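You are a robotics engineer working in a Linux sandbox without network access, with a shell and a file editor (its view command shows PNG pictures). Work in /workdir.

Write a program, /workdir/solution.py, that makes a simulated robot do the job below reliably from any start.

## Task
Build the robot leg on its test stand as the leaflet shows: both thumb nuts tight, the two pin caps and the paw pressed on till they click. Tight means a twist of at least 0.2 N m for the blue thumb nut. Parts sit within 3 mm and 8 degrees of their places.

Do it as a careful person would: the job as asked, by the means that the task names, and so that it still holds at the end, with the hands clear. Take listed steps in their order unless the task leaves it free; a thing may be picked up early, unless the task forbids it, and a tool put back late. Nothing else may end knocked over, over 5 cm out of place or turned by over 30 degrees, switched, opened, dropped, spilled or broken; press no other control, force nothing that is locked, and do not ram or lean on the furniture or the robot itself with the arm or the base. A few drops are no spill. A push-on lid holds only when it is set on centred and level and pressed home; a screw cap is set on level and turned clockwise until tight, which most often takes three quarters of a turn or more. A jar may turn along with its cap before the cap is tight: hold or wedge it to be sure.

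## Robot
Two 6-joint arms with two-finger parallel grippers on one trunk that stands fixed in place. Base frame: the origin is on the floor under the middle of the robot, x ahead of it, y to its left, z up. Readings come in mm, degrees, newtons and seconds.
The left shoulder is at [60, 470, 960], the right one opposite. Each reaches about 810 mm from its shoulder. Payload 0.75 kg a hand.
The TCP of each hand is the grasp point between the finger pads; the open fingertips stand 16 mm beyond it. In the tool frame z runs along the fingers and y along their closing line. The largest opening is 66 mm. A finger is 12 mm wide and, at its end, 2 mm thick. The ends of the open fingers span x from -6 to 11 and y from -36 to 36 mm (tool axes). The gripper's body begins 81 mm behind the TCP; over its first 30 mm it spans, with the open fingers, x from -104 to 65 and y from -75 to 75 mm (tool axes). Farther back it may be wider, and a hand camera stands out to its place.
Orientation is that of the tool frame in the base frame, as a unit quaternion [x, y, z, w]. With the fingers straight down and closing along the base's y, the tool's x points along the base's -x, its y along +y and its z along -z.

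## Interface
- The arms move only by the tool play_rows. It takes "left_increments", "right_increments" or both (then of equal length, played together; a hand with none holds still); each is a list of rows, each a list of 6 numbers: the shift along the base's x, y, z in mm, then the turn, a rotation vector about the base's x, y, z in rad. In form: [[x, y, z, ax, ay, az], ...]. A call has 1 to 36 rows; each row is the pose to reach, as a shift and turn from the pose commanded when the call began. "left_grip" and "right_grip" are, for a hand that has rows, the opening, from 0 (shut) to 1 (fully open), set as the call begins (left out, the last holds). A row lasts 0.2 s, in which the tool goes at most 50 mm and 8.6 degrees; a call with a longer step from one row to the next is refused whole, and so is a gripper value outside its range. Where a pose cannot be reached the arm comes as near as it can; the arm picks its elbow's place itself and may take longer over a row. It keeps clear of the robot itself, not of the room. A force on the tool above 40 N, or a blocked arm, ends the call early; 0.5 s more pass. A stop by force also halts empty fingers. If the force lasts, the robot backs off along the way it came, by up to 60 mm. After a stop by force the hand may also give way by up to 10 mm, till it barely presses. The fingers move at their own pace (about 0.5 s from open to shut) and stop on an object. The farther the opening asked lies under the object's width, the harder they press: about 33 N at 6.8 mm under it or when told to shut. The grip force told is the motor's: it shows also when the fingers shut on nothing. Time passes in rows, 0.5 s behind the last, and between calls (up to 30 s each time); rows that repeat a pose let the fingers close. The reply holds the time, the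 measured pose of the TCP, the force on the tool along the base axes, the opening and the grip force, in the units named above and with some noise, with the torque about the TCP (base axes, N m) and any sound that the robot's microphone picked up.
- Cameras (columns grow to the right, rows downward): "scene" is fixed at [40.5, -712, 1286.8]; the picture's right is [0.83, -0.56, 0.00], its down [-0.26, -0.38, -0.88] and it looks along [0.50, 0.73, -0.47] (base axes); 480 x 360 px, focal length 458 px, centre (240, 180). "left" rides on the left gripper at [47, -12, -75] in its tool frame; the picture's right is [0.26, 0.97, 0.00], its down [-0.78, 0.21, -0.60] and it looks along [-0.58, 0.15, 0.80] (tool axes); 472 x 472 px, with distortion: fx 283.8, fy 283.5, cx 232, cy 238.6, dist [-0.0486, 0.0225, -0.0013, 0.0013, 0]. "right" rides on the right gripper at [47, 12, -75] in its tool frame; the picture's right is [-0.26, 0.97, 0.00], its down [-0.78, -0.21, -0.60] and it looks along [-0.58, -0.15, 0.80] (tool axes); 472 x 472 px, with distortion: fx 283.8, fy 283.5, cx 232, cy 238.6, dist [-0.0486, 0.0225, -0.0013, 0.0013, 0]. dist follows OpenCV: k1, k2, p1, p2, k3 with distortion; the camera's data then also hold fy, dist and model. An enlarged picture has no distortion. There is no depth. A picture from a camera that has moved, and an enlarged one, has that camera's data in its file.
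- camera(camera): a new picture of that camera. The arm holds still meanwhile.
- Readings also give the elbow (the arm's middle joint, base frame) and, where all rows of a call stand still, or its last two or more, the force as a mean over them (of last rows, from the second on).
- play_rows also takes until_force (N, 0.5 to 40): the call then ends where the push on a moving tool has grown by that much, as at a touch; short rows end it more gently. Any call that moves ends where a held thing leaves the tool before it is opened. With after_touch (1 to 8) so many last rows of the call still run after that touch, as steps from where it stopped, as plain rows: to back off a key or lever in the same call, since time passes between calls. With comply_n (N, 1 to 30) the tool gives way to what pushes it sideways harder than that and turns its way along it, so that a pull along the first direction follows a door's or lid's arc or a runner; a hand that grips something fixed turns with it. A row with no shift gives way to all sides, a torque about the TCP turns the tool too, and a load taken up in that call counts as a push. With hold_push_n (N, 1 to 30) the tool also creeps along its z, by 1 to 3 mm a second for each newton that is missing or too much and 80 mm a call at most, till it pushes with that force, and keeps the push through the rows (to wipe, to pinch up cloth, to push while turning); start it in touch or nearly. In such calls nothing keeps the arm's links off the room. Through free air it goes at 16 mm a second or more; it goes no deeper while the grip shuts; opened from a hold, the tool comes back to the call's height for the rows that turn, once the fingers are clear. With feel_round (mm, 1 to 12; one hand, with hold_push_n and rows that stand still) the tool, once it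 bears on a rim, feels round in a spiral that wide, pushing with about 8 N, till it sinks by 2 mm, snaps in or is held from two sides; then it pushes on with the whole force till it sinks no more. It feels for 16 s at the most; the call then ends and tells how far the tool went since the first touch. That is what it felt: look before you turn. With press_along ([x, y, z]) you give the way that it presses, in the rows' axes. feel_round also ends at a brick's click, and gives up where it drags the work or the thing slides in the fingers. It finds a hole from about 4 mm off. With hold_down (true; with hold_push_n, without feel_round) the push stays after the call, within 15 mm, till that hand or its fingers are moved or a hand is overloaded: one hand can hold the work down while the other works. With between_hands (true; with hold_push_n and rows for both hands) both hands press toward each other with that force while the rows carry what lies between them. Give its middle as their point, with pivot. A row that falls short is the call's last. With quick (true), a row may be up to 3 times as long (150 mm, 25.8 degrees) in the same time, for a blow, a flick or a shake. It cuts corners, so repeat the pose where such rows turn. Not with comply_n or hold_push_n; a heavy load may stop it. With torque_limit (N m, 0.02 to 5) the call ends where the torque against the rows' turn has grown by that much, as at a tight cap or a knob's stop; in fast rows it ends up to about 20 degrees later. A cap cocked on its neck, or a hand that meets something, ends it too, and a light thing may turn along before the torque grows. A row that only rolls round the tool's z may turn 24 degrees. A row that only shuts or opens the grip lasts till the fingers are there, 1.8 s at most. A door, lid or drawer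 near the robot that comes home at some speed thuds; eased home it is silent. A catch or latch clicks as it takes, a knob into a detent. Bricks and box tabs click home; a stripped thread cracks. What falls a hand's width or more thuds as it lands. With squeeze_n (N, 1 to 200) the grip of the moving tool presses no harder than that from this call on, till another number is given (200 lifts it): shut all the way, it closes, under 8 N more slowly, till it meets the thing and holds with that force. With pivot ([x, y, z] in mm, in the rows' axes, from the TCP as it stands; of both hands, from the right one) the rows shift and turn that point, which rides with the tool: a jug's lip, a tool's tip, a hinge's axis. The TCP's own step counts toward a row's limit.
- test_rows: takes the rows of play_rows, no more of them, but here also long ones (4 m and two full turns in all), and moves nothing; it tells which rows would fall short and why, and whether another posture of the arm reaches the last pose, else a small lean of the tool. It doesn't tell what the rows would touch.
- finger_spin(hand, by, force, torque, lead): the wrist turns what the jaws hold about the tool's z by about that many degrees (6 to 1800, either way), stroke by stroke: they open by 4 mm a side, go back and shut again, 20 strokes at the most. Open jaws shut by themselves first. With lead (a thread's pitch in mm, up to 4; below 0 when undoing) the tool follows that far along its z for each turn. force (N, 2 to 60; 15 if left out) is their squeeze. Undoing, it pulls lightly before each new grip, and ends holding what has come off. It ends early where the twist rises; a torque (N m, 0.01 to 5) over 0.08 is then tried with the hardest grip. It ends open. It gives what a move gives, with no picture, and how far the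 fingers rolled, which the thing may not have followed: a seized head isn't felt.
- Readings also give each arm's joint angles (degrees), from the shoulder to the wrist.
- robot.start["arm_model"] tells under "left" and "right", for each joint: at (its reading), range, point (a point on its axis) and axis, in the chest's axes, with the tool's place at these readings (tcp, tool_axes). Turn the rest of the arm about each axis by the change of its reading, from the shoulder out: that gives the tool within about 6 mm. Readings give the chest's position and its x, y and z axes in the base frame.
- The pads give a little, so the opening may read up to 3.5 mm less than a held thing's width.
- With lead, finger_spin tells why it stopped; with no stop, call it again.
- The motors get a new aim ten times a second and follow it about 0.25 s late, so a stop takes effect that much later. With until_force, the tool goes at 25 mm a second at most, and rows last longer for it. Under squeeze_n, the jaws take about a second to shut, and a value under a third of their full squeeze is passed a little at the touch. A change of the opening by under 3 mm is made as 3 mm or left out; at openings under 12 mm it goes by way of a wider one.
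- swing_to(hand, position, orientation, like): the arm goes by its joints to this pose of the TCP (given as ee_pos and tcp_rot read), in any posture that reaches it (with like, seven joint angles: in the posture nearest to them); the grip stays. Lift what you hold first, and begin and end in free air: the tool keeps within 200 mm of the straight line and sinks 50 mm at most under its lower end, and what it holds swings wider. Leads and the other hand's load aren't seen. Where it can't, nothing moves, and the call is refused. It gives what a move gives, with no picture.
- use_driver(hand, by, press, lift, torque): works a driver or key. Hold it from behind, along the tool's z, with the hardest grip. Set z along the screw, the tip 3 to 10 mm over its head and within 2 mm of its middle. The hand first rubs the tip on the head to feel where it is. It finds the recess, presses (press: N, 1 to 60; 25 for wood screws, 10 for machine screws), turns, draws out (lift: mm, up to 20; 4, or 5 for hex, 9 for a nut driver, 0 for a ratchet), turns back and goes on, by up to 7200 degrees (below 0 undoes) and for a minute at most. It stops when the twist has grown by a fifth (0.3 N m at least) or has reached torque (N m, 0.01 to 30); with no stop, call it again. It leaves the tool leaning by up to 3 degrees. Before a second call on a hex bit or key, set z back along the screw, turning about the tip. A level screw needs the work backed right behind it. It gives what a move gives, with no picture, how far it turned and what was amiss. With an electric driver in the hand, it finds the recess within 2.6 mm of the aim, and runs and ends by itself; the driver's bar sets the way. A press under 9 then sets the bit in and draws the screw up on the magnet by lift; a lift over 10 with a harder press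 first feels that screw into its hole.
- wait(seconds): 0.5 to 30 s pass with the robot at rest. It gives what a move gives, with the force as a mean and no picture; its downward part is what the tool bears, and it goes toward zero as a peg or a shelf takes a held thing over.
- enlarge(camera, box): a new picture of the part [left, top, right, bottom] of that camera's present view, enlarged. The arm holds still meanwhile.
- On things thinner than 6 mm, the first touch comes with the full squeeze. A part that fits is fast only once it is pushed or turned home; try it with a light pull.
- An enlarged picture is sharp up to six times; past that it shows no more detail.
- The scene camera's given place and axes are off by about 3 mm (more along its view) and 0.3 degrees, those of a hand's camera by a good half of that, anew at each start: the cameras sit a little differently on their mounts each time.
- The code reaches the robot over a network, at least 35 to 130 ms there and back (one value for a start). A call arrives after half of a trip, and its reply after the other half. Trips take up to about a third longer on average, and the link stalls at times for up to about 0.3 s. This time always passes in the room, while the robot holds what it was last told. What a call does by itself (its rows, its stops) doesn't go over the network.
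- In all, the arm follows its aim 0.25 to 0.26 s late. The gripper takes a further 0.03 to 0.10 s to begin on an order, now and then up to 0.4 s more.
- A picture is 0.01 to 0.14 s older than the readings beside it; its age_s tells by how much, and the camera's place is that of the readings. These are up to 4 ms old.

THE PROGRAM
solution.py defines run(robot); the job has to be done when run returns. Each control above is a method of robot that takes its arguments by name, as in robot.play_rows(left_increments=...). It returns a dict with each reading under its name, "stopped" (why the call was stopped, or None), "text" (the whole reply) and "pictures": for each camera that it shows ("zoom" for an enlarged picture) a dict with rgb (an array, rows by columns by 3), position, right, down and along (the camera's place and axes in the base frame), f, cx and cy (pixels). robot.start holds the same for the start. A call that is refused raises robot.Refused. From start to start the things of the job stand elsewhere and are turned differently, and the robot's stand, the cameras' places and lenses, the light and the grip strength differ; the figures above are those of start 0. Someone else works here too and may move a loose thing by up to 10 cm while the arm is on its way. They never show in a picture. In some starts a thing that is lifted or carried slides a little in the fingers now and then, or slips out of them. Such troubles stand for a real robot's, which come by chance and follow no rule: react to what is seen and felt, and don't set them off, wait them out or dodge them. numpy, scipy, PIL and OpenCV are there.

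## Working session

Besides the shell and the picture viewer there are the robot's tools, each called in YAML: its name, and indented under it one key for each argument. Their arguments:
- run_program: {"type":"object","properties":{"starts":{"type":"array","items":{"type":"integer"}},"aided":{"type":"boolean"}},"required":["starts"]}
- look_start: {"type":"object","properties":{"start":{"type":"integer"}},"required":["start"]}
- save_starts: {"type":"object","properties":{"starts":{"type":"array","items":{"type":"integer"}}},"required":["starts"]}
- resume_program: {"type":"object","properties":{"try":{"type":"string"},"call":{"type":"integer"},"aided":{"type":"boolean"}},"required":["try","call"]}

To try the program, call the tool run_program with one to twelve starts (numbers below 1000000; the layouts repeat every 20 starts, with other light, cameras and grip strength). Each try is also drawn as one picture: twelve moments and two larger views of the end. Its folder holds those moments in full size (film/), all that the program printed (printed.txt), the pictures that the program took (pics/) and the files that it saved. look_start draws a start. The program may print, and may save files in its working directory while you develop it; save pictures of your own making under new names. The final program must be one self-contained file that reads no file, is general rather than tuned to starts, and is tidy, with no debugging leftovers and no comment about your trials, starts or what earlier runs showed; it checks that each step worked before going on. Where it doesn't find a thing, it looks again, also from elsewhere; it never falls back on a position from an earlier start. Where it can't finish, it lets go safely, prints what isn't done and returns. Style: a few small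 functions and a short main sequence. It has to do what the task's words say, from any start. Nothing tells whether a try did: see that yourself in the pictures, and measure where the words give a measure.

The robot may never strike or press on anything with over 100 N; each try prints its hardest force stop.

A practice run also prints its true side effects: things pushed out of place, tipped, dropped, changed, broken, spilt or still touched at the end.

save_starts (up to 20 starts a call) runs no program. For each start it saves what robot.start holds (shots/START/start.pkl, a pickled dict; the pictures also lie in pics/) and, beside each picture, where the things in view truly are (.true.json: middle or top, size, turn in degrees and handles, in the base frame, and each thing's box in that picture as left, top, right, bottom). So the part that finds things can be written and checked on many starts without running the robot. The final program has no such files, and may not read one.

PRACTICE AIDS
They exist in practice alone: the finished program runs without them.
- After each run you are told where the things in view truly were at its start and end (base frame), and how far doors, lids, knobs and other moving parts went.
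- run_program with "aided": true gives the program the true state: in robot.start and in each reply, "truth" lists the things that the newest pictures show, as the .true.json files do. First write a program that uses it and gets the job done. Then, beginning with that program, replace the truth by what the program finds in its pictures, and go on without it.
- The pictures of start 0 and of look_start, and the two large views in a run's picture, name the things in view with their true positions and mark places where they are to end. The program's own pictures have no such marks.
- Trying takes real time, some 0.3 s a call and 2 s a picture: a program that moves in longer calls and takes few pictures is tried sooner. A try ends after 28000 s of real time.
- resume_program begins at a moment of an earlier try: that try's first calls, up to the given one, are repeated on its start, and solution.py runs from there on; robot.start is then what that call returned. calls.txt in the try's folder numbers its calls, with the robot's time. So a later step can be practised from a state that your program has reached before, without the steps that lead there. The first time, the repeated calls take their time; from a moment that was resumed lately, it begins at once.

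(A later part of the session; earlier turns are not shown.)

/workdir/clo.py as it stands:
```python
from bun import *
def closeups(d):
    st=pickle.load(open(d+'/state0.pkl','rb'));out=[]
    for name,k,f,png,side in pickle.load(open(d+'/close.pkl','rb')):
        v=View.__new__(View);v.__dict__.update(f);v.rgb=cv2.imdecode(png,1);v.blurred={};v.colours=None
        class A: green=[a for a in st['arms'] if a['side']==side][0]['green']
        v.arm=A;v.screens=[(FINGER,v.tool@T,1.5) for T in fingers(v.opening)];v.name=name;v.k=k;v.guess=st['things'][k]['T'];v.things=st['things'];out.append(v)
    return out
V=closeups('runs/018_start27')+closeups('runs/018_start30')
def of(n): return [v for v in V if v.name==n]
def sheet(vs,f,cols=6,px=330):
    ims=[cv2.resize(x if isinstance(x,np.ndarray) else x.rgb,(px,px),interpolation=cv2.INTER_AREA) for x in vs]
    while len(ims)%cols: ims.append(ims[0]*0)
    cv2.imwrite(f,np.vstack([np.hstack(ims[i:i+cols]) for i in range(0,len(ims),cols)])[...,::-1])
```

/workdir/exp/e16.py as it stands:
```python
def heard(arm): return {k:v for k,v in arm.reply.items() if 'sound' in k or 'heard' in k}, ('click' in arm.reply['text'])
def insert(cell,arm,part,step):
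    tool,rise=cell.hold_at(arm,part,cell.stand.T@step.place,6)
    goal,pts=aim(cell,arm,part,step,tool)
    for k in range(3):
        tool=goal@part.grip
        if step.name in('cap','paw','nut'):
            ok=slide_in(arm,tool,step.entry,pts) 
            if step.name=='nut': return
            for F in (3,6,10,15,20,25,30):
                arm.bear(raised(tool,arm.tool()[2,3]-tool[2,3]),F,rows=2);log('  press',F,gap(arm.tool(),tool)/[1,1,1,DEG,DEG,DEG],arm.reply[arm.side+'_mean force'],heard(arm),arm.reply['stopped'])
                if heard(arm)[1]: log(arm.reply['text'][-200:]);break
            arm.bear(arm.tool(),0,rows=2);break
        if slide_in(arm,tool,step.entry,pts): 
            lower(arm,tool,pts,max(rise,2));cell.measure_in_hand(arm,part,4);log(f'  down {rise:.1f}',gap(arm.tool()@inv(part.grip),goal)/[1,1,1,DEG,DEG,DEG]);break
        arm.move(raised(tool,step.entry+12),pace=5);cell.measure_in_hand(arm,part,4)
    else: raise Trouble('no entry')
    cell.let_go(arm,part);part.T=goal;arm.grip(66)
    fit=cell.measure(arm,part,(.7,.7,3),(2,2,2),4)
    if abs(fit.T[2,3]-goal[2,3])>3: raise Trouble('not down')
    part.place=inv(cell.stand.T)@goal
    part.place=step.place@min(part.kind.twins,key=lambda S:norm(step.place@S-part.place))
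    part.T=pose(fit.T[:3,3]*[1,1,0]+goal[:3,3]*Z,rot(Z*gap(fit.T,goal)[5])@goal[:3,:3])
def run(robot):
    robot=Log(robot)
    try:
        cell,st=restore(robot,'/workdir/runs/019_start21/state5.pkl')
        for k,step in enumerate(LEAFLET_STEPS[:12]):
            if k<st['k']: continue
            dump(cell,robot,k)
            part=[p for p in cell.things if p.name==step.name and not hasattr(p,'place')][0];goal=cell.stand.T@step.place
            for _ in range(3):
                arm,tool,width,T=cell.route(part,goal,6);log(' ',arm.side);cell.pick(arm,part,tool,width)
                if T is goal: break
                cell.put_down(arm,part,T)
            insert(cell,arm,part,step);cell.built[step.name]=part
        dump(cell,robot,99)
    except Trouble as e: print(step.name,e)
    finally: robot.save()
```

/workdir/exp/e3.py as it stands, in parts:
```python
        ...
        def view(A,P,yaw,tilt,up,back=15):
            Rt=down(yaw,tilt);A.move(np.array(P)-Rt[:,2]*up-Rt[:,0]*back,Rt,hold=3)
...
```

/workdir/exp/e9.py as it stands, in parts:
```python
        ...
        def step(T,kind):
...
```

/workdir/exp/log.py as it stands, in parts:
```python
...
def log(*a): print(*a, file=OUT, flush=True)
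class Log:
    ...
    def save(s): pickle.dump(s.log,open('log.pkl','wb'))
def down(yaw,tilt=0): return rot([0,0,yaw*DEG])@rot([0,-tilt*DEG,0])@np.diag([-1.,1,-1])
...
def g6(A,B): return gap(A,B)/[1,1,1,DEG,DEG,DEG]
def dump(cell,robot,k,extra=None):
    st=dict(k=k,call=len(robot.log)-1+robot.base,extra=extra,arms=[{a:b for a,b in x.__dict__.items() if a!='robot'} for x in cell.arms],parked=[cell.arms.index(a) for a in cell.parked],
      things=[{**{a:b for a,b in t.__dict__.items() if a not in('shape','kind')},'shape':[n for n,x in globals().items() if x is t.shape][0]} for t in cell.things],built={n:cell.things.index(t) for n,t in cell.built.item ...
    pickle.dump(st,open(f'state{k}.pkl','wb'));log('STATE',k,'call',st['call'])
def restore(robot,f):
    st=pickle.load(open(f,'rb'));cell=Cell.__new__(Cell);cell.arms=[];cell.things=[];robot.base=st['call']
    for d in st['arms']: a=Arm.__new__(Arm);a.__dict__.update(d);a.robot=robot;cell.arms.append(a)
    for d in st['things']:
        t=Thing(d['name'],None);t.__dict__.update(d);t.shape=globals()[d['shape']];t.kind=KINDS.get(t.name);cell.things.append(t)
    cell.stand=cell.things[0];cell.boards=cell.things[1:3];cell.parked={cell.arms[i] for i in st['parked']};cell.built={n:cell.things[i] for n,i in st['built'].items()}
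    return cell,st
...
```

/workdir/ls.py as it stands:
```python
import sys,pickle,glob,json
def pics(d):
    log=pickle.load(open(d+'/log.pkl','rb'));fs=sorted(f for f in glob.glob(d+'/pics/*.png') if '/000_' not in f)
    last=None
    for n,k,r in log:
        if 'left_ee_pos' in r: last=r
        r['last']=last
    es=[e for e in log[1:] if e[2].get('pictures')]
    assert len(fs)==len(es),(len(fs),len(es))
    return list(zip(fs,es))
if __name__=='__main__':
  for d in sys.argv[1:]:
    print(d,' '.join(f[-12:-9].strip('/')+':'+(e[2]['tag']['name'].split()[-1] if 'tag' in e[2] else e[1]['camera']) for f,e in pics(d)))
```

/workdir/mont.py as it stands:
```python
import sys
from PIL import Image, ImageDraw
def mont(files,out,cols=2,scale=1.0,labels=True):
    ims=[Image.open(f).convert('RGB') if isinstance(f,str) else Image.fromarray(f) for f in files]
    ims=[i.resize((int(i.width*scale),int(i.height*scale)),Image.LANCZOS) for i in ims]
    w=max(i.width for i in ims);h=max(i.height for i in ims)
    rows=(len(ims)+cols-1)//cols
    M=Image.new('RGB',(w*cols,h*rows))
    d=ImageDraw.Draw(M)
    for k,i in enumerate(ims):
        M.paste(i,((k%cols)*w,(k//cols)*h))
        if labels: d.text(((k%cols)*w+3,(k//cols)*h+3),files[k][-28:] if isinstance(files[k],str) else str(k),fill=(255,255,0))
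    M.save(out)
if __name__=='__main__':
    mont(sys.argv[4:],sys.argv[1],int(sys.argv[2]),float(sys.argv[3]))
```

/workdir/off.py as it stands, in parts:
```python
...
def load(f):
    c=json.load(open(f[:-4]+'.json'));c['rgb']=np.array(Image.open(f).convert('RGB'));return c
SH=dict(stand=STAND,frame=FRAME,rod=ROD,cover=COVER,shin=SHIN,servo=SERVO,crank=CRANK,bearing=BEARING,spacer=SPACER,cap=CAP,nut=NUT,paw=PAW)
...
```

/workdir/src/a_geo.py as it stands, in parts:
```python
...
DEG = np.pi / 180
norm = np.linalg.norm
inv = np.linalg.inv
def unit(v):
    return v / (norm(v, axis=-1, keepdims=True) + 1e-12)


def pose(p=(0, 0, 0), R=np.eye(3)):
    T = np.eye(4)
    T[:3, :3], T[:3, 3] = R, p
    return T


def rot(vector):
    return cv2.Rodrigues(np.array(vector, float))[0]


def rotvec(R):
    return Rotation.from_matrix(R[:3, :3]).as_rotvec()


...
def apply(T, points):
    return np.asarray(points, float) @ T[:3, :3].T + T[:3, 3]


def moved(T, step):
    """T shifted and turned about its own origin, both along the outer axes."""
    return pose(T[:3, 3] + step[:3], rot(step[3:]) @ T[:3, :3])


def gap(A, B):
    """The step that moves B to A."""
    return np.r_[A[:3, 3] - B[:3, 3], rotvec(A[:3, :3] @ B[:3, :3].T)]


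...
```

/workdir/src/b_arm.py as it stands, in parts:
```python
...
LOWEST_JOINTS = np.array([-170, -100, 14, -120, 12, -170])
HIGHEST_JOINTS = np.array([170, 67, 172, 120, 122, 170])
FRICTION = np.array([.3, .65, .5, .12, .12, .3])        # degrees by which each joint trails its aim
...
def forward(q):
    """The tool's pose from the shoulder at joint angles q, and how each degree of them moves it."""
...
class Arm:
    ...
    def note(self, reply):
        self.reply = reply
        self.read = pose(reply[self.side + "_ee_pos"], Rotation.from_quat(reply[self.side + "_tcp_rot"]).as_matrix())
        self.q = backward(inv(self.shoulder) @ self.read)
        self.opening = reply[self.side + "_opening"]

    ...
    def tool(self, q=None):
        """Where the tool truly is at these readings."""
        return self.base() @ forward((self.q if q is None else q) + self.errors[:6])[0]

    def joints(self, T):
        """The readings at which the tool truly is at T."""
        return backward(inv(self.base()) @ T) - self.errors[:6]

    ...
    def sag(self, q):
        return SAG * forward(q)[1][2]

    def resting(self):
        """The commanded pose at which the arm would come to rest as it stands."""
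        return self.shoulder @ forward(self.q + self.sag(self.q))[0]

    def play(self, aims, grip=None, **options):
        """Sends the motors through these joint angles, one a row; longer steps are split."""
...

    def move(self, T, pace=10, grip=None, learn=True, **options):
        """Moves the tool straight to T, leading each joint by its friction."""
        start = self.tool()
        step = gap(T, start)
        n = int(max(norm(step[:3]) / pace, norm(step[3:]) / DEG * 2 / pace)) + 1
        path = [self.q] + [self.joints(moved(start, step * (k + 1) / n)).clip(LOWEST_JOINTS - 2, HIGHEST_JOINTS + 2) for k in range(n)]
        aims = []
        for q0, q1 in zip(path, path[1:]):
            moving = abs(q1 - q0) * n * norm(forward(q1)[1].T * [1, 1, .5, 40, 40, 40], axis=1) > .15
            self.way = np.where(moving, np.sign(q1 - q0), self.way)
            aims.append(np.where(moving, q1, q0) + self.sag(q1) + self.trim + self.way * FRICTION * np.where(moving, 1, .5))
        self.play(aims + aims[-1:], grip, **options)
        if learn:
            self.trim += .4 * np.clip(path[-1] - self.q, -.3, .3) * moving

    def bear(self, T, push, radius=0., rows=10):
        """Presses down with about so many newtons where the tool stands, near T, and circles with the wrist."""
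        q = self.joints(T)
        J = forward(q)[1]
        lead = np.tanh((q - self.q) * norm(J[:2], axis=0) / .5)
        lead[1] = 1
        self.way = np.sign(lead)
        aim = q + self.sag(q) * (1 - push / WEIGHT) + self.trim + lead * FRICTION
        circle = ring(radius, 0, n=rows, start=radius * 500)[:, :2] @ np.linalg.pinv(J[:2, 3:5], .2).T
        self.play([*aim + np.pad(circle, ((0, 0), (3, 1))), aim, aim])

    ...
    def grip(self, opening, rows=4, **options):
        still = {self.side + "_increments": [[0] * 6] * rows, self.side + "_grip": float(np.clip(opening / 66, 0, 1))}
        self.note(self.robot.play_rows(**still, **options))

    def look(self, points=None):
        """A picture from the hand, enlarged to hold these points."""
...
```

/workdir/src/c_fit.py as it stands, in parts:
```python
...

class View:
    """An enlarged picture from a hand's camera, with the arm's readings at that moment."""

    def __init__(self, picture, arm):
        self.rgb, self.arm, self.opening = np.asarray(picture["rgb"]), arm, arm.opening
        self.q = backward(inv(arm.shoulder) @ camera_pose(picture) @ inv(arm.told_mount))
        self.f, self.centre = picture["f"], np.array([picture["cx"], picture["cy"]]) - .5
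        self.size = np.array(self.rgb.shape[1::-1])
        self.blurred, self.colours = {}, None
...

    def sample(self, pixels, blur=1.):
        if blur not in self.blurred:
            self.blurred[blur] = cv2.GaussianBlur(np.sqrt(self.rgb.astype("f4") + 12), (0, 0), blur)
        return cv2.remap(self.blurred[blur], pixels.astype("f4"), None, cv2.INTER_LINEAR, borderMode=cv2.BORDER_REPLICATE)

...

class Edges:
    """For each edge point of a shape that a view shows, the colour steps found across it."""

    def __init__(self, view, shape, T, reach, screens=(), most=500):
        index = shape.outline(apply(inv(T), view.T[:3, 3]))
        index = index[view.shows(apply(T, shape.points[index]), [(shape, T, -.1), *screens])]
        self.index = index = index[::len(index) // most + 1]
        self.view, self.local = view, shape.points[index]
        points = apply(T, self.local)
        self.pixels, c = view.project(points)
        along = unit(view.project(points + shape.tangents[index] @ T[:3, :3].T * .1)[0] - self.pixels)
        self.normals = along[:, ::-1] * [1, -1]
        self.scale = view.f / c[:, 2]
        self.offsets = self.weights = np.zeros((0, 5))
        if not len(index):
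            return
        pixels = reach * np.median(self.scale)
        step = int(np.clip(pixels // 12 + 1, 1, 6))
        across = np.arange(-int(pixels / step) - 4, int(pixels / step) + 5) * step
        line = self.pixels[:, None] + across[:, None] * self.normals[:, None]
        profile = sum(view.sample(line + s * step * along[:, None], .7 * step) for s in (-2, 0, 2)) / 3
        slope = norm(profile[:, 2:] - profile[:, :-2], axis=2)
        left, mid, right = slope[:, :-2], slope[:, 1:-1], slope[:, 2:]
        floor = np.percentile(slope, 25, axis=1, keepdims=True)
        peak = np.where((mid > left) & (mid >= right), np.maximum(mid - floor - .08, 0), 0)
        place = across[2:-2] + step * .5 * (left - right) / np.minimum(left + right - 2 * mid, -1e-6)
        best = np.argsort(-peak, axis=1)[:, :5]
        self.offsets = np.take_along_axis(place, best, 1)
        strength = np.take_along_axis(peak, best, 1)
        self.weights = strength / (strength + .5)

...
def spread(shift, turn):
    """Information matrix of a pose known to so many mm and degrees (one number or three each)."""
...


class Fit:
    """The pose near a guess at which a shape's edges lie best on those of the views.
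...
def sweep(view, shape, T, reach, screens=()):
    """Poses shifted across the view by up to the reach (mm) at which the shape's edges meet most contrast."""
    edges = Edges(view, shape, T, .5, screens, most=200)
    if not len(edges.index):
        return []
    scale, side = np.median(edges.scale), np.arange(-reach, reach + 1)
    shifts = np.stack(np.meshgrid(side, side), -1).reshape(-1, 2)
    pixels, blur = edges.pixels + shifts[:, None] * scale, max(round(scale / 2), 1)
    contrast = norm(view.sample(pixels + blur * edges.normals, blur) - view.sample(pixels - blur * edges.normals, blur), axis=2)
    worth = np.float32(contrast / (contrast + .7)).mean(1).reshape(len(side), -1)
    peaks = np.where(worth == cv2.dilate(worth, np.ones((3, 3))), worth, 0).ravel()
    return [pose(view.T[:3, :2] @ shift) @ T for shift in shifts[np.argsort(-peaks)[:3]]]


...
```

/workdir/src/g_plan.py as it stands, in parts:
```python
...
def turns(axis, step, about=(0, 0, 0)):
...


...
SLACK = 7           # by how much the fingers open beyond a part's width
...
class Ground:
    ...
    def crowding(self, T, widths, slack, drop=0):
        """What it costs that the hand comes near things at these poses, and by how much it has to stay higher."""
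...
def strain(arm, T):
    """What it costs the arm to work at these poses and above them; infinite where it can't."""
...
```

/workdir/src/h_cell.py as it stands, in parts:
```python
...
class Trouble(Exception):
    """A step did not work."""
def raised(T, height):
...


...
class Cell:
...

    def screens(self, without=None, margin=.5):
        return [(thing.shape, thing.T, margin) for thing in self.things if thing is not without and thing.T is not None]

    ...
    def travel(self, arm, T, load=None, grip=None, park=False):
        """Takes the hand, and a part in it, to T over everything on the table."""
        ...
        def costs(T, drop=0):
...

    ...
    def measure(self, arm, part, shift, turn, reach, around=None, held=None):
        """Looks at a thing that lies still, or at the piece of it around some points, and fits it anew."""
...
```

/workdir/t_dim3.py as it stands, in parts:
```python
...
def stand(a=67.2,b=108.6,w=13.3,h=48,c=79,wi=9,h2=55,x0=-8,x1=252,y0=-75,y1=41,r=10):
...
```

View /workdir/v/a.png

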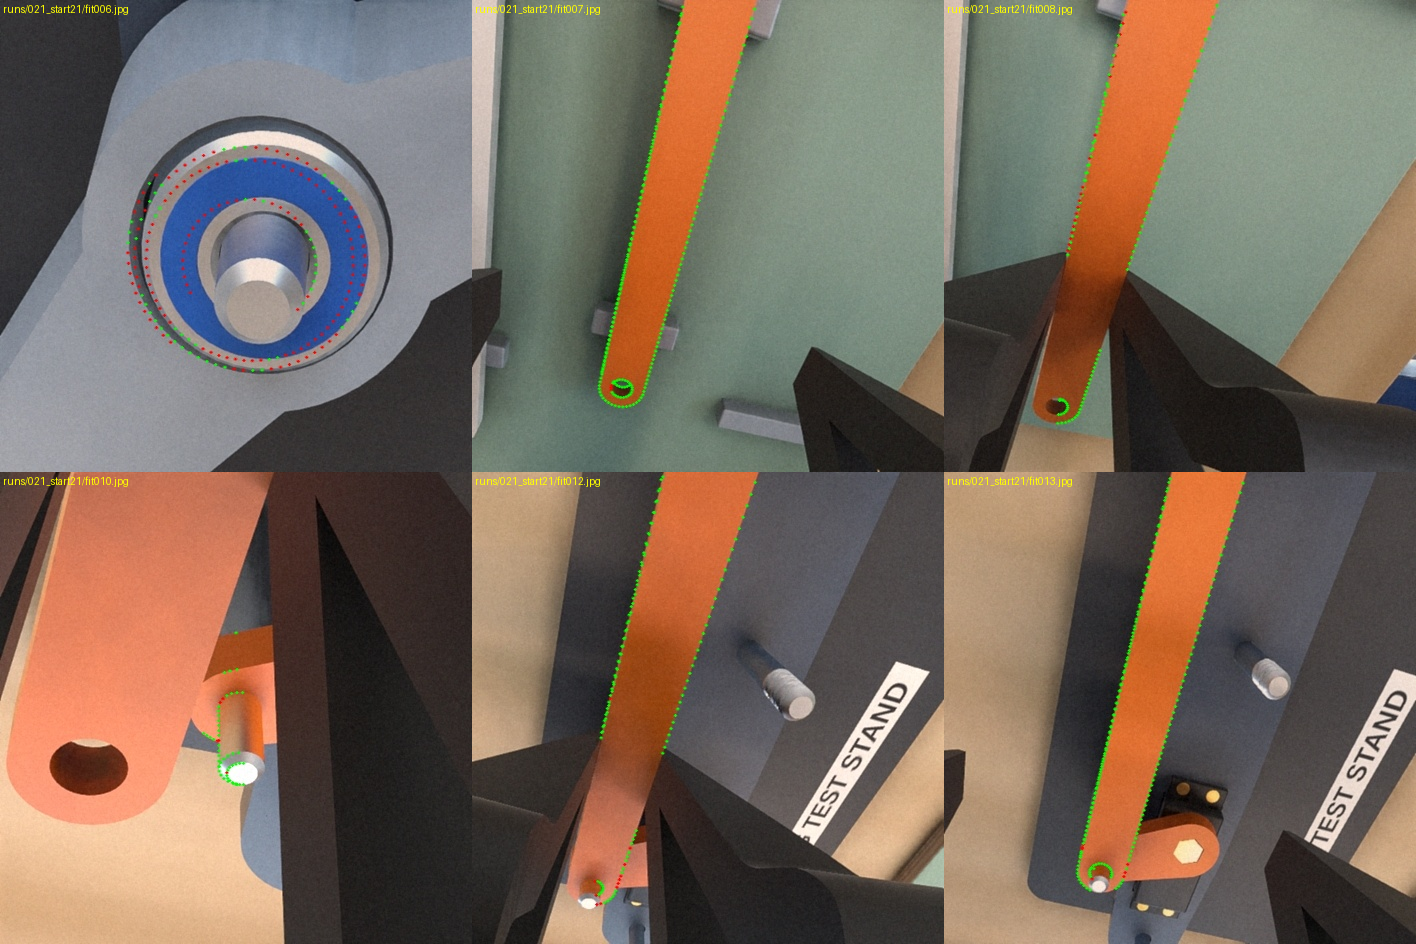

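```bash
cd /workdir && python - <<'EOF'
s=open('src/c_fit.py').read()
s=s.replace('cv2.GaussianBlur(np.sqrt(self.rgb.astype("f4") + 12), (0, 0), blur)','cv2.GaussianBlur((self.rgb.astype("f4") + 12) ** GAMMA, (0, 0), blur)')
s=s.replace('''        floor = np.percentile(slope, 25, axis=1, keepdims=True)
        peak = np.where((mid > left) & (mid >= right), np.maximum(mid - floor - .08, 0), 0)
''','''        floor = np.percentile(slope, 25, axis=1, keepdims=True)
        gain = .5 / GAMMA * profile[:, 2:-2].mean(2) ** (.5 / GAMMA - 1)
        peak = np.where((mid > left) & (mid >= right), np.maximum((mid - floor) * gain - .08, 0), 0)
''')
s=s.replace("class View:","GAMMA = 1\nclass View:")
open('src/c_fit.py','w').write(s)
EOF
cat >> off.py <<'EOF'
def unpack(d):
    v=View.__new__(View);v.__dict__.update(d);v.rgb=cv2.imdecode(d['jpg'],1);v.blurred={};v.colours=None
    class A: green=d['green']
    v.arm=A;v.screens=[(globals()[a],b,c) for a,b,c in d['screens']];return v
def fitpkl(f):
    n,T,vs,*g=pickle.load(open(f,'rb'));return globals()[n],T,[unpack(d) for d in vs],(g or [None])[0]
EOF
cat > t_gam.py <<'EOF'
import off
from clo import *
for G in (.5,1,1.5,2.2):
    off.GAMMA=G;out=[]
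    for v in V: v.blurred={}
    for name in ('rod','cover','cap','paw','spacer','bearing','crank','nut','servo'):
        e=[];sc=[]
        for run in (V[:len(V)//2],V[len(V)//2:]):
            vs=[v for v in run if v.name==name];sh=SH[name]
            T=Fit(sh,vs[0].guess,vs,spread((3,3,1),(.2,.2,3)),4).T
            for v in vs:
                f=Fit(sh,T,[v],spread(5,(.3,.3,.5)),1.5)
                if f.count>50: e.append(gap(f.T,T)[:3]@unit(v.T[:3,3]-T[:3,3]));sc.append(f.score)
        out.append(f'{name} {np.mean(e):.1f}±{np.std(e):.1f}({np.mean(sc):.2f})')
    r=[]
    for k in (7,8,13):
        sh,T,vs,g=fitpkl(f'runs/021_start21/fit{k:03d}.pkl');r.append(gap(Fit(sh,T,vs,spread(5,.5),1.5).T,g)[2])
    print(G,*out,np.array(r))
EOF
python t_gam.py
```

```text
0.5 rod 0.8±0.4(0.70) cover 0.5±0.3(0.79) cap 0.2±0.6(0.65) paw -0.3±0.4(0.57) spacer 0.1±0.3(0.59) bearing 0.5±0.3(0.66) crank 0.1±0.2(0.67) nut 0.5±0.5(0.57) servo 0.0±0.5(0.49) [ 1.3  -1.84  3.79]
1 rod 0.8±0.4(0.71) cover 0.5±0.3(0.79) cap 0.2±0.6(0.65) paw -0.2±0.4(0.57) spacer 0.1±0.3(0.59) bearing 0.5±0.3(0.65) crank 0.1±0.2(0.67) nut 0.5±0.5(0.56) servo 0.0±0.5(0.49) [ 1.29 -1.42  3.36]
1.5 rod 0.8±0.4(0.72) cover 0.4±0.3(0.79) cap 0.1±0.6(0.65) paw -0.1±0.4(0.57) spacer 0.1±0.3(0.59) bearing 0.5±0.3(0.64) crank 0.1±0.2(0.68) nut 0.5±0.5(0.56) servo 0.1±0.5(0.49) [ 1.05 -1.12  2.87]
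2.2 rod 0.7±0.4(0.72) cover 0.4±0.3(0.78) cap 0.1±0.6(0.64) paw -0.0±0.5(0.56) spacer 0.1±0.3(0.58) bearing 0.4±0.3(0.63) crank 0.1±0.2(0.68) nut 0.4±0.5(0.55) servo 0.1±0.5(0.48) [ 0.56 -1.    2.19]
```

```bash
cd /workdir && python - <<'EOF'
s=open('src/c_fit.py').read()
s=s.replace("GAMMA = 1\n","").replace('(self.rgb.astype("f4") + 12) ** GAMMA','(self.rgb.astype("f4") + 12) ** 2.2')
s=s.replace('''    def sample(self, pixels, blur=1.):
''','''    def sample(self, pixels, blur=1.):
        """The light at these pixels."""
''')
s=s.replace('''        gain = .5 / GAMMA * profile[:, 2:-2].mean(2) ** (.5 / GAMMA - 1)
''','').replace("(mid - floor) * gain - .08","(mid - floor) * gain(profile[:, 2:-2]) - .08")
s=s.replace('''class Edges:''','''def gain(light):
    """What makes a step in the light equally telling in bright and in dark places."""
    return .23 * light.mean(-1) ** -.77


class Edges:''')
s=s.replace('''    contrast = norm(view.sample(pixels + blur * edges.normals, blur) - view.sample(pixels - blur * edges.normals, blur), axis=2)
''','''    one, other = [view.sample(pixels + s * edges.normals, blur) for s in (blur, -blur)]
    contrast = norm(one - other, axis=2) * gain((one + other) / 2)
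''')
open('src/c_fit.py','w').write(s)
s=open('src/h_cell.py').read()
s=s.replace("def screens(self, without=None, margin=.5):","def screens(self, without=None):").replace("(thing.shape, thing.T, margin)","(thing.shape, thing.T, -.1)")
open('src/h_cell.py','w').write(s)
s=open('exp/e16.py').read()
s=s.replace("    if abs(fit.T[2,3]-goal[2,3])>3: raise Trouble('not down')\n","")
s=s.replace("part.T=pose(fit.T[:3,3]*[1,1,0]+goal[:3,3]*Z,rot(Z*gap(fit.T,goal)[5])@goal[:3,:3])","part.T=cell.stand.T@part.place")
s=s.replace("def heard(arm): return {k:v for k,v in arm.reply.items() if 'sound' in k or 'heard' in k}, ('click' in arm.reply['text'])","def heard(arm): return {k:v for k,v in arm.reply.items() if 'sound' in k or 'heard' in k}, ('click' in arm.reply['text'])")
s=s.replace("arm.reply[arm.side+'_mean force']","arm.reply.get(arm.side+'_mean force'),arm.reply.get(arm.side+'_force')")
open('exp/e16.py','w').write(s)
EOF
./mk e16
```

```text
(no output)
```

resume_program:
  try: "019_start21"
  call: 214
  aided: true

```text
start 21: the program ran to its end; ended at 824 s after 231 calls; force stops 1, the hardest at 42 N; side effects: none; picture: runs/022_start21/film.png
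truly, at the start (base frame, mm): leg test stand middle [477.0, 41.0, 782.0], turned -1.0 degrees; dark thigh frame middle [348.0, 420.0, 776.0], turned -94.0 degrees; purple knee servo middle [385.0, -98.0, 773.0], turned -143.0 degrees; orange crank middle [475.0, -144.0, 761.0], turned -58.0 degrees; small knee bearing middle [491.0, -213.0, 754.0], turned 115.0 degrees; small knee bearing middle [304.0, -62.0, 743.0], turned 165.0 degrees; pale shin middle [537.0, 403.0, 765.0], turned -54.0 degrees; orange link rod middle [406.0, 415.0, 762.0], turned -94.0 degrees; aluminium spacer middle [318.0, -249.0, 761.0], turned -108.0 degrees; aluminium spacer middle [470.0, -96.0, 761.0], turned 89.0 degrees; white thigh cover middle [462.0, 411.0, 762.0], turned -94.0 degrees; white pin cap middle [357.0, -172.0, 756.0], turned 108.0 degrees; white pin cap middle [319.0, -285.0, 756.0], turned -19.0 degrees; blue thumb nut middle [610.0, -64.0, 747.0], turned -162.0 degrees; blue thumb nut middle [562.0, -189.0, 758.0], turned -102.0 degrees; black rubber paw middle [495.0, -290.0, 760.0], turned 139.0 degrees
truly, at the end (base frame, mm): leg test stand middle [477.0, 41.0, 782.0], turned -1.0 degrees; dark thigh frame middle [439.0, 59.0, 795.0], turned -1.0 degrees; purple knee servo middle [398.0, 60.0, 781.0], turned -1.0 degrees; orange crank middle [403.0, 72.0, 805.0], turned -1.0 degrees; small knee bearing middle [522.0, 58.0, 789.0], turned -121.0 degrees; pale shin middle [556.0, 35.0, 802.0], turned -2.0 degrees; orange link rod middle [453.0, 85.0, 806.0], turned -1.0 degrees; aluminium spacer middle [334.0, -239.0, 758.0], turned -56.0 degrees; aluminium spacer middle [462.0, 58.0, 796.0], turned 142.0 degrees; white thigh cover middle [438.0, 59.0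, 808.0], turned -1.0 degrees; white pin cap middle [396.0, 86.0, 815.0], turned -46.0 degrees; white pin cap middle [319.0, -285.0, 756.0], turned -19.0 degrees; blue thumb nut middle [610.0, -64.0, 747.0], turned -162.0 degrees; blue thumb nut middle [562.0, -189.0, 758.0], turned -102.0 degrees; black rubber paw middle [495.0, -290.0, 760.0], turned 139.0 degrees; leg fittings board middle [455.0, -195.0, 753.0], turned -90.0 degrees
```

```bash
cd /workdir && ./sh 022 7 99 150 | grep -v "route\|at grip\|shut" | head -120
```

```text
STATE 7 call 275
 right
#14 measure cap 0.67 192 [1.4 -1.3 2.1 0. -0.1 0.]
#15 in hand cap 0.6 90 [-0.3 0.8 0.7 0. 0.2 -0.] 14.6
#16 in hand cap 0.63 90 [-0. 0. -0.1 0. -0.1 0.1] 14.6
#17 measure rod 0.54 106 [-1. 0.1 0.5 -0. 0. 0.4]
 guides [-1. 0.1 0.5]
 settled [0.8 0.5 12.2] [0.3 -0.1 0.2] [-1.4, -1.6, 0.5]
 r0.5 [0.8 0.6 4.6] [0.1 -0.3 0.1] [0.6, 1.9, 2.1]
 r1 [-0.4 -1.1 2.1] [-0.3 0.2 0.2] [0.2, -0.4, 2.3]
 press 3 [-0. -0.4 2. -0.1 -0. 0.2] [-2.12, -3.67, 5.35] [-2.2, -3.8, 5.1] ({}, False)
 press 6 [0.3 0.2 1. -0.1 -0. 0.2] [-4.31, -7.53, 9.67] [-5.2, -9.0, 8.9] ({'heard': 'snap'}, False)
 press 10 [0.6 2.5 0.4 0.6 -0.1 -0.1] [1.82, 2.73, 17.12] [2.4, 3.0, 16.8] ({}, False)
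 press 15 [0.6 2.4 -0.8 0.5 -0. -0.1] [-4.93, -7.16, 21.62] [-6.5, -7.2, 22.1] ({}, False)
 press 20 [1. 1.9 -3.4 0.1 0.1 0.] [-6.76, -10.36, 26.73] [-7.1, -11.0, 27.1] ({}, False)
STOP stopped in row 3 (right hand): the force on the tool passed its limit at 42 N (the readings are from after the stop); the commanded pose is now t
 press 25 [1.5 2.9 -3.1 0.4 -0.2 0.2] [-0.41, -0.94, 37.44] [-4.2, -4.4, 2.3] ({}, False) stopped in row 3 (right hand): the force on the tool passed 
 press 30 [1.5 3. -4. 0.9 -0.8 -0.1] [7.32, 11.62, 35.75] [7.8, 11.7, 35.0] ({}, False)
#18 measure cap 0.63 190 [1.5 0.1 2. 0.2 0.5 0.]
STATE 8 call 309
 right
#19 measure cap 0.68 192 [2.1 -1.5 1.9 -0.1 0. 0.1]
#20 in hand cap 0.0 0 [-0. 0. 0. 0. -0. -0.] 0.0
#21 in hand cap 0.0 0 [-0. -0. 0. 0. -0. -0.] 0.0
#22 measure rod 0.48 36 [0.3 1.2 0.2 0. 0. -0.2]
 guides [0.2 0.9 0.2]
 settled [3.6 2.5 21.8] [1.2 -0.7 -0.4] [-5.4, -5.6, 1.2]
 r0.5 [-0.2 0.5 4.4] [0.5 0.1 -0.3] [-4.7, -3.9, 2.0]
 press 3 [0.4 -1.7 -1.6 -0.4 0.1 -0.2] [-8.57, -9.35, 1.4] [-9.0, -9.0, 1.7] ({}, False)
 press 6 [0.1 -1. -10.4 -0.1 0.5 -0.7] [-0.29, -0.65, 4.24] [0.0, 0.0, 4.2] ({}, False)
 press 10 [2.1 1.4 -11. 0.9 0.1 -0.9] [-3.34, -4.06, 13.23] [-2.6, -4.5, 14.0] ({}, False)
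 press 15 [1.8 1. -11.2 1.2 0.1 -1.] [6.15, 5.88, 20.43] [5.6, 4.3, 20.3] ({}, False)
 press 20 [1.6 1.2 -11.4 1.2 0.1 -1.] [-6.05, -6.94, 26.7] [-5.5, -5.9, 26.9] ({}, False)
 press 25 [1.9 1.6 -11.7 1.3 0.2 -1.2] [-1.68, -2.38, 31.29] [-4.1, -4.5, 32.1] ({}, False)
 press 30 [2.4 2. -11.9 1.6 0.1 -1.3] [0.34, -0.64, 37.09] [-0.3, -1.6, 37.6] ({}, False)
#23 measure cap 0.2 190 [1.1 -1.9 1.2 0.8 0.8 -0.]
STATE 9 call 344
 right
#24 measure spacer 0.57 244 [1.9 -1.6 1.4 0. 0. -0.4]
#25 in hand spacer 0.0 0 [0. 0. 0. 0. -0. -0.] 0.0
#26 in hand spacer 0.0 0 [-0. 0. 0. 0. 0. 0.] 0.0
#27 measure stand 0.61 192 [0.2 -0.3 0.5 0. 0.1 0.1]
 guides [0.3 -0.4 0.5]
 settled [0.2 0.1 42.9] [0.1 -0.1 -0.3] [-6.3, -10.2, -1.0]
 r0.5 [-0.6 -0.2 34.1] [0.3 -0.1 -0.1] [0.3, 1.4, 2.0]
 lower [-0.7 -1.1 25.9] [0.1 -0.1 -0.2] [0.1, -0.3, 2.3]
 lower [0.4 0.1 18.9] [0.3 -0.1 -0.3] [-5.7, -10.0, 0.7]
 lower [-0. 1.1 15.2] [0.7 -0.2 -0.3] [4.2, 5.5, 7.9]
 lower [0.7 1.9 15.2] [1. -0.5 -0.3] [-0.1, 0.5, 4.8]
 shake [0.3 1.1 15.2]
 lower [1. 3.1 13.5] [1.2 -0.4 -0.2] [-4.7, -5.3, 2.8]
 shake [-3.1 3.8 11.7]
 lower [-2.7 4.7 9.8] [1.6 -0.2 -0.1] [3.3, 8.3, 8.6]
 shake [-2.9 4.9 9.3]
#28 in hand spacer 0.0 0 [0. -0. -0. -0. -0. 0.] 0.0
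 down 0.0 [-3.3 5.6 9.3 1.2 -0.2 0.3]
#29 measure spacer 0.12 213 [-3.5 5.4 0.3 0.9 0.2 0.]
STATE 10 call 377
 right
#30 measure spacer 0.7 241 [1.1 -0.6 1.1 0.2 -0.1 0.6]
#31 in hand spacer 0.65 69 [-0.4 0.6 0.5 -0. 0.1 -0.] 13.0
#32 in hand spacer 0.71 68 [-0. -0. 0.1 0. 0.1 0.] 13.0
#33 measure stand 0.52 112 [0.3 -0.5 0.1 0. 0. 0.2]
 guides [0.4 -0.2 0.]
 settled [2. 1.3 43.4] [0.7 -0.3 -0.3] [2.2, 3.4, 0.5]
 r0.5 [2.5 1.5 38.6] [0.8 -0.8 -0.] [0.3, -0.5, 5.0]
 r1 [2.4 2.2 38.5] [0.6 -0.6 0.3] [-5.6, -6.7, 1.6]
 r1.4 [1.9 1.8 38.4] [1. -0.6 -0.2] [4.8, 4.5, 6.3]
 r1.8 [1.7 2.7 39.3] [0.6 -0.8 0.1] [-0.3, -1.2, 1.4]
 r2.3 [-0. -0.7 33.2] [-0. 0.3 -0.2] [-2.3, -2.7, 0.5]
 lower [0.1 0.6 26.9] [0.6 -0.2 0.1] [0.5, -0.9, 2.5]
 lower [0.6 1.1 24.1] [0.4 -0.4 0.1] [-4.4, -6.3, 6.1]
 lower [0.3 0.7 17.5] [0.8 -0.3 -0.3] [-0.5, 1.1, 2.4]
 lower [0.1 0.9 11.1] [0.6 -0.3 -0.2] [-6.7, -5.9, 2.1]
 lower [0. 0.6 5.6] [0.3 -0.3 -0.1] [-7.1, -7.3, 1.9]
 lower [0.3 0.7 5.3] [0.6 -0.2 -0.2] [-3.5, -4.9, 4.1]
 shake [-0.2 0.5 2.6]
#34 in hand spacer 0.61 68 [-0.1 -0. -0.2 0. -0.3 0.] 13.0
 down 0.0 [-0.2 -0.2 2.7 0. -0.1 -0.1]
#35 measure spacer 0.77 213 [-0.8 -0.1 1.1 1.7 1.7 -0.1]
STATE 11 call 417
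 left
#36 measure cover 0.82 315 [-1.5 0.9 0.6 0.1 -0. 0.]
#37 in hand cover 0.72 262 [1. -2. 0.2 0. 0. -0.4] 23.6
#38 in hand cover 0.73 263 [0.3 -0. -0.1 0. 0. 0.] 23.6
#39 measure stand 0.69 127 [-0.2 0. 0. -0. 0. 0.]
#40 measure stand 0.46 68 [-0.1 0.1 -0. -0. -0. -0.]
 guides [-0.2 0. 0. -0.1 0. -0.]
 settled [-0. 0.6 23.1 -0. 1. 23.] [0.3 0. 0.2] [-5.8, 8.4, -0.4]
 r0.5 [-0.7 0.2 14.2 -0.7 0.1 13.5] [0.5 0.4 -0.] [0.4, -0.2, 1.9]
 lower [-0.1 0.4 7.8 -0.1 0.2 7.3] [0.2 0.3 -0.1] [0.3, -0.8, 1.0]
 lower [0. 0.1 3.4 0. -0.1 3.3] [0.1 0.1 -0.1] [2.3, -1.0, 4.1]
#41 in hand cover 0.74 262 [0.1 -0. -0.2 -0. 0.1 -0.] 23.6
 down 3.6 [-0.8 0.3 3.6 0.1 0.1 -0.1]
#42 measure cover 0.83 302 [-0.2 0.3 -4.3 0.4 -2.8 0.]
STATE 99 call 445
```

```bash
cd /workdir
python - <<'EOF'
s=open('/workdir/exp/e16.py').read()
s=s.replace("'click' in arm.reply['text']","'snap' in str(arm.reply.get('heard'))").replace("019_start21/state5","022_start21/state7").replace("(3,6,10,15,20,25,30)","(3,6,9,12,15,18)").replace("LEAFLET_STEPS[:12]","LEAFLET_STEPS[:13]")
s=s.replace("if step.name=='nut': return","if step.name=='nut': part.goal=goal;part.pts=pts;cell.arm=arm;part.armi=cell.arms.index(arm);log('nut tilt',np.arccos(-tool[2,2])/DEG,arm.q);return")
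open('/workdir/exp/e16.py','w').write(s)
EOF
./mk e16
```

```text
(no output)
```

resume_program:
  try: "022_start21"
  call: 275
  aided: true

```text
start 21: the program ran to its end; ended at 832 s after 176 calls; force stops 0; side effects: leg nut is still touched; picture: runs/023_start21/film.png
truly, at the start (base frame, mm): leg test stand middle [477.0, 41.0, 782.0], turned -1.0 degrees; dark thigh frame middle [348.0, 420.0, 776.0], turned -94.0 degrees; purple knee servo middle [385.0, -98.0, 773.0], turned -143.0 degrees; orange crank middle [475.0, -144.0, 761.0], turned -58.0 degrees; small knee bearing middle [491.0, -213.0, 754.0], turned 115.0 degrees; small knee bearing middle [304.0, -62.0, 743.0], turned 165.0 degrees; pale shin middle [537.0, 403.0, 765.0], turned -54.0 degrees; orange link rod middle [406.0, 415.0, 762.0], turned -94.0 degrees; aluminium spacer middle [318.0, -249.0, 761.0], turned -108.0 degrees; aluminium spacer middle [470.0, -96.0, 761.0], turned 89.0 degrees; white thigh cover middle [462.0, 411.0, 762.0], turned -94.0 degrees; white pin cap middle [357.0, -172.0, 756.0], turned 108.0 degrees; white pin cap middle [319.0, -285.0, 756.0], turned -19.0 degrees; blue thumb nut middle [610.0, -64.0, 747.0], turned -162.0 degrees; blue thumb nut middle [562.0, -189.0, 758.0], turned -102.0 degrees; black rubber paw middle [495.0, -290.0, 760.0], turned 139.0 degrees
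truly, at the end (base frame, mm): leg test stand middle [477.0, 41.0, 782.0], turned -1.0 degrees; dark thigh frame middle [439.0, 59.0, 795.0], turned -1.0 degrees; purple knee servo middle [397.0, 61.0, 781.0], turned -1.0 degrees; orange crank middle [402.0, 72.0, 805.0], turned -2.0 degrees; small knee bearing middle [522.0, 58.0, 789.0], turned -121.0 degrees; pale shin middle [556.0, 36.0, 802.0], turned -2.0 degrees; orange link rod middle [453.0, 85.0, 806.0], turned -1.0 degrees; aluminium spacer middle [355.0, 61.0, 796.0], turned 114.0 degrees; aluminium spacer middle [462.0, 59.0, 796.0], turned 143.0 degrees; white thigh cover middle [438.0, 59.0, 809.0], turned -1.0 degrees; white pin cap middle [396.0, 86.0, 815.0], turned -46.0 degrees; white pin cap middle [511.0, 84.0, 815.0], turned 137.0 degrees; blue thumb nut middle [355.0, 61.0, 827.0], turned -136.0 degrees; blue thumb nut middle [562.0, -189.0, 758.0], turned -102.0 degrees; black rubber paw middle [495.0, -290.0, 760.0], turned 139.0 degrees; leg fittings board middle [455.0, -195.0, 753.0], turned -90.0 degrees
```

```bash
cd /workdir && ./sh 023 7 100 150 | grep -v "route\|measure\|guides\|hand\|lower" | head -120
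```

```text
STATE 7 call 275
 right
 at grip [-0.8 -0.2 -1.2 -0.3 -0.1 0.] tilt 20 [-1.9 -0. 13.3]
 shut 14.6 16 33.1 [-1. -0.3 -1.5]
 settled [-0.8 -0.4 9.6] [-0.1 -0.1 0.1] [4.6, 6.7, -2.7]
 r0.5 [-0.1 -0.9 3.3] [-0.2 0.2 -0.1] [-5.5, -8.4, 1.1]
 press 3 [0.3 0.8 2.2 0.3 0. 0.2] [-2.15, -3.32, 3.5] [-1.7, -2.7, 3.5] ({}, False)
 press 6 [0.3 0.4 0.8 0.2 -0. 0.1] [1.2, 1.26, 9.71] [1.8, 2.4, 10.8] ({'heard': 'snap'}, True)
.1, 1069.9]
right joints allow a turn about the tool's z of: [10.0, -330.0]
chest position: [-0.0, 0.1, 960.0]
chest axes: [[1.0, 0.0, 0.0001], [0.0, 1.0, 0.0001], [-0.0001, -0.0001, 1.0]]
heard: snap
STATE 8 call 303
 right
 at grip [0.4 -0.3 0.8 -0.2 -0.1 -0.1] tilt 40 [-1.8 0. 13.3]
 shut 14.6 16 33.4 [1.1 -0.4 0.9]
 settled [0.2 0. 11.6] [0.1 0. 0.1] [-1.4, -2.3, 1.3]
 r0.5 [0.4 0.2 6.3] [0.1 0. -0.1] [-3.6, -3.1, 3.8]
 r1 [-1. -0.9 2.3] [-0.4 0.3 0.5] [-7.8, -9.2, 2.6]
 press 3 [0.1 0.7 2.2 0. -0.1 0.3] [0.07, -1.17, 5.1] [-1.2, -1.3, 6.1] ({}, False)
 press 6 [0.3 1. 0.8 -0. -0. 0.3] [-6.14, -7.93, 10.54] [-5.6, -7.4, 11.0] ({'heard': 'snap'}, True)
.0, 1058.1]
right joints allow a turn about the tool's z of: [10.0, -330.0]
chest position: [-0.1, 0.1, 960.0]
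chest axes: [[1.0, 0.0, 0.0002], [0.0, 1.0, 0.0001], [-0.0002, -0.0001, 1.0]]
heard: snap
STATE 9 call 332
 right
 at grip [-0.7 -0.5 -0.4 -0. 0. 0.2] tilt 10 [2.3 -0. 13.9]
 shut 13.0 15.1 32.9 [-1. -1. -0.6]
 settled [-0.1 0.2 42.9] [0.1 0. 0.] [1.2, 2.0, 1.0]
 r0.5 [-0. 0.4 35.4] [0.2 -0.1 0.2] [0.0, -0.4, 2.4]
 shake [-0.1 -0.8 0.2]
 down 0.0 [-0.3 -0.7 -0.1 -0.6 0.1 0.]
STATE 10 call 363
 right
 at grip [0.8 0.9 1. 0.3 0. -0.3] tilt 30 [1. 0. 13.5]
 shut 13.0 15.1 33.2 [0.8 1.4 0.9]
 settled [0.9 0.5 43.4] [0.2 0.1 0.2] [2.1, 2.7, -1.3]
 r0.5 [0.4 0.1 37.1] [0.2 -0.1 0.3] [0.2, -0.9, 6.5]
 r1 [-0.7 -0.3 33.9] [-0.4 -0. 0.6] [-6.3, -7.7, 1.3]
 down 0.0 [-0.2 0.1 1.3 -0.1 0.1 0.]
STATE 11 call 399
 left
 at grip [-0. -0.2 0.7 0.2 0.2 -0.1] tilt 0 [-20.5 0. 15.]
 shut 23.6 25 32.9 [2. -0.6 0.7]
 settled [-1.1 -0.1 21.8 -1.1 0.2 21.7] [-0. 0. 0.1] [-6.0, 6.5, -0.9]
 r0.5 [0.1 -1. 17.5 0.1 -0.9 17.8] [-0.3 -0.2 0.1] [-0.1, -1.4, 3.9]
 r1 [0.1 -0.6 15.6 0.1 -0.4 15.5] [0.1 0. 0.1] [-2.5, 1.5, 0.4]
 r1.4 [-0.2 0.3 12.4 -0.2 0.5 12.1] [0.3 0.1 0.1] [-3.1, 2.9, 0.1]
 shake [-0.8 -0.2 0.9 -0.8 0. 0.6]
 down 2.1 [-1. 0.2 1.2 0.1 0.4 0.1]
STATE 12 call 430
 right
 at grip [0.3 -0.5 0.2 -0.1 -0.3 0.1] tilt 30 [1.7 -0. 15.7]
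 shut 24.8 25.8 32.9 [-0. -0. -0.2]
 settled [-0.2 0.2 16.7] [-0.1 0. 0.2] [0.4, 0.1, 2.3]
 r0.5 [0.6 0.6 10.9] [0.1 -0.3 0.2] [-1.6, -1.5, 7.3]
 r1 [0.4 -0.6 7.7] [-0. 0.1 0.1] [0.4, -1.3, 1.1]
nut tilt 29.598495874311208 [58.6 39.2 78.6 12.6 33.4 153.6]
STATE 99 call 451
```

```bash
cd /workdir && python - <<'EOF'
s=open('src/b_arm.py').read()
a=s.index('    def move(self');b=s.index('    def bear(')
s=s[:a]+'''    def follow(self, poses, grip=None, learn=True, **options):
        """Takes the tool through these poses, one a row, leading each joint by its friction."""
        path = [self.q, *self.joints(np.array(poses)).clip(LOWEST_JOINTS - 2, HIGHEST_JOINTS + 2)]
        aims = []
        for q0, q1 in zip(path, path[1:]):
            moving = abs(q1 - q0) * len(poses) * norm(forward(q1)[1].T * [1, 1, .5, 40, 40, 40], axis=1) > .15
            self.way = np.where(moving, np.sign(q1 - q0), self.way)
            aims.append(np.where(moving, q1, q0) + self.sag(q1) + self.trim + self.way * FRICTION * np.where(moving, 1, .5))
        self.play(aims + aims[-1:], grip, **options)
        if learn:
            self.trim += .4 * np.clip(path[-1] - self.q, -.3, .3) * moving

    def move(self, T, pace=10, **options):
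        """Moves the tool straight to T, by about so many mm a row."""
        start = self.tool()
        step = gap(T, start)
        n = int(max(norm(step[:3]) / pace, norm(step[3:]) / DEG * 2 / pace)) + 1
        self.follow([moved(start, step * (k + 1) / n) for k in range(n)], **options)

'''+s[b:]
open('src/b_arm.py','w').write(s)
EOF
cat > exp/e17.py <<'EOF'
def strokes(cell,part,T,arms):
    kind,ground=part.kind,cell.ground(part);best=(0,)
    grips=[k for k,g in enumerate(kind.grips) if g[2,2]<-.6 and kind.costs[k]<.3]
    tools=T@turns(-Z,10)[:,None]@kind.grips[grips]
    crowd=ground.crowding(tools.reshape(-1,4,4),np.full(tools[...,0,0].size,26.),SLACK)[0].reshape(tools.shape[:2])
    for arm in arms:
        cost=strain(arm,tools)+crowd+kind.costs[grips];q=arm.joints(tools)
        for g in range(len(grips)):
            for i in range(36):
                n=0
                while n<35 and cost[(i+n)%36,g]<3 and (n==0 or abs(q[(i+n)%36,g]-q[(i+n-1)%36,g]).max()<40): n+=1
                w=min(n,20)-cost[(i+np.arange(n))%36,g].mean() if n else 0
                if w>best[0]: best=(w,arm,tools[i,g],10*(n-1))
    return best[1:]
def run(robot):
    robot=Log(robot)
    try:
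        cell,st=restore(robot,'/workdir/runs/023_start21/state99.pkl');part=cell.built['nut'];arm=cell.arms[part.armi]
        T=arm.tool()@inv(part.grip);log('nut',g6(T,part.goal));arm.grip(33);arm.move(raised(arm.tool(),45));part.T=raised(part.goal,7.7);arm.grip(66)
        cell.measure(arm,part,(.5,.5,3),(3,3,3),3)
        arm,tool,ang=strokes(cell,part,part.T,[arm]);log(arm.side,ang,np.arccos(-tool[2,2])/DEG,inv(tool)@part.T[:,3])
        P=part.T[:3,3];cell.travel(arm,raised(tool,30),grip=33);arm.move(tool,pace=5);drop=0
        def at(a): return raised(pose(P,rot(-Z*a*DEG))@pose(-P)@tool,-drop)
        def off(): return apply(arm.tool()@inv(tool),P)-P
        for k in range(14):
            arm.grip(0);o0=off();t0=arm.reply[arm.side+'_torque']
            arm.follow([at(a) for a in np.linspace(0,ang,int(ang/6)+1)[1:]],learn=False,torque_limit=.35)
            r=arm.reply;log(k,o0,off(),round(arm.opening,1),round(rotvec(arm.tool()@inv(tool))[2]/DEG),t0,r[arm.side+'_torque'],r[arm.side+'_force'],r.get('heard'),[(t['centre'],t['yaw']) for t in r.get('truth') or [] if 'nut' in t['name']][:1])
            if r['stopped']: log(r['text'][:600]);break
            arm.grip(33);arm.follow([at(a) for a in np.linspace(ang,0,int(ang/7)+1)[1:]])
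            if k%2==0:
                v=arm.look(apply(part.T,part.shape.corners*1.3));log('   truth',[(t['centre'],t['yaw']) for t in robot.log[-1][2].get('truth') or [] if 'nut' in t['name']])
        arm.grip(33);arm.move(raised(arm.tool(),40));part.armi=cell.arms.index(arm);dump(cell,robot,100)
        log('rest-sent',g6(arm.resting(),arm.sent));T=raised(arm.resting(),20)
        arm.note(robot.swing_to(hand=arm.side,position=T[:3,3].tolist(),orientation=Rotation.from_matrix(T[:3,:3]).as_quat().tolist()));arm.sent=T
        log('swing',g6(arm.read,T),g6(arm.resting(),T),arm.reply['text'][:200])
        for dz in (20,-10,-10): T=raised(arm.tool(),dz);arm.move(T);log(g6(arm.tool(),T))
    finally: robot.save()
EOF
./mk e17
```

```text
(no output)
```

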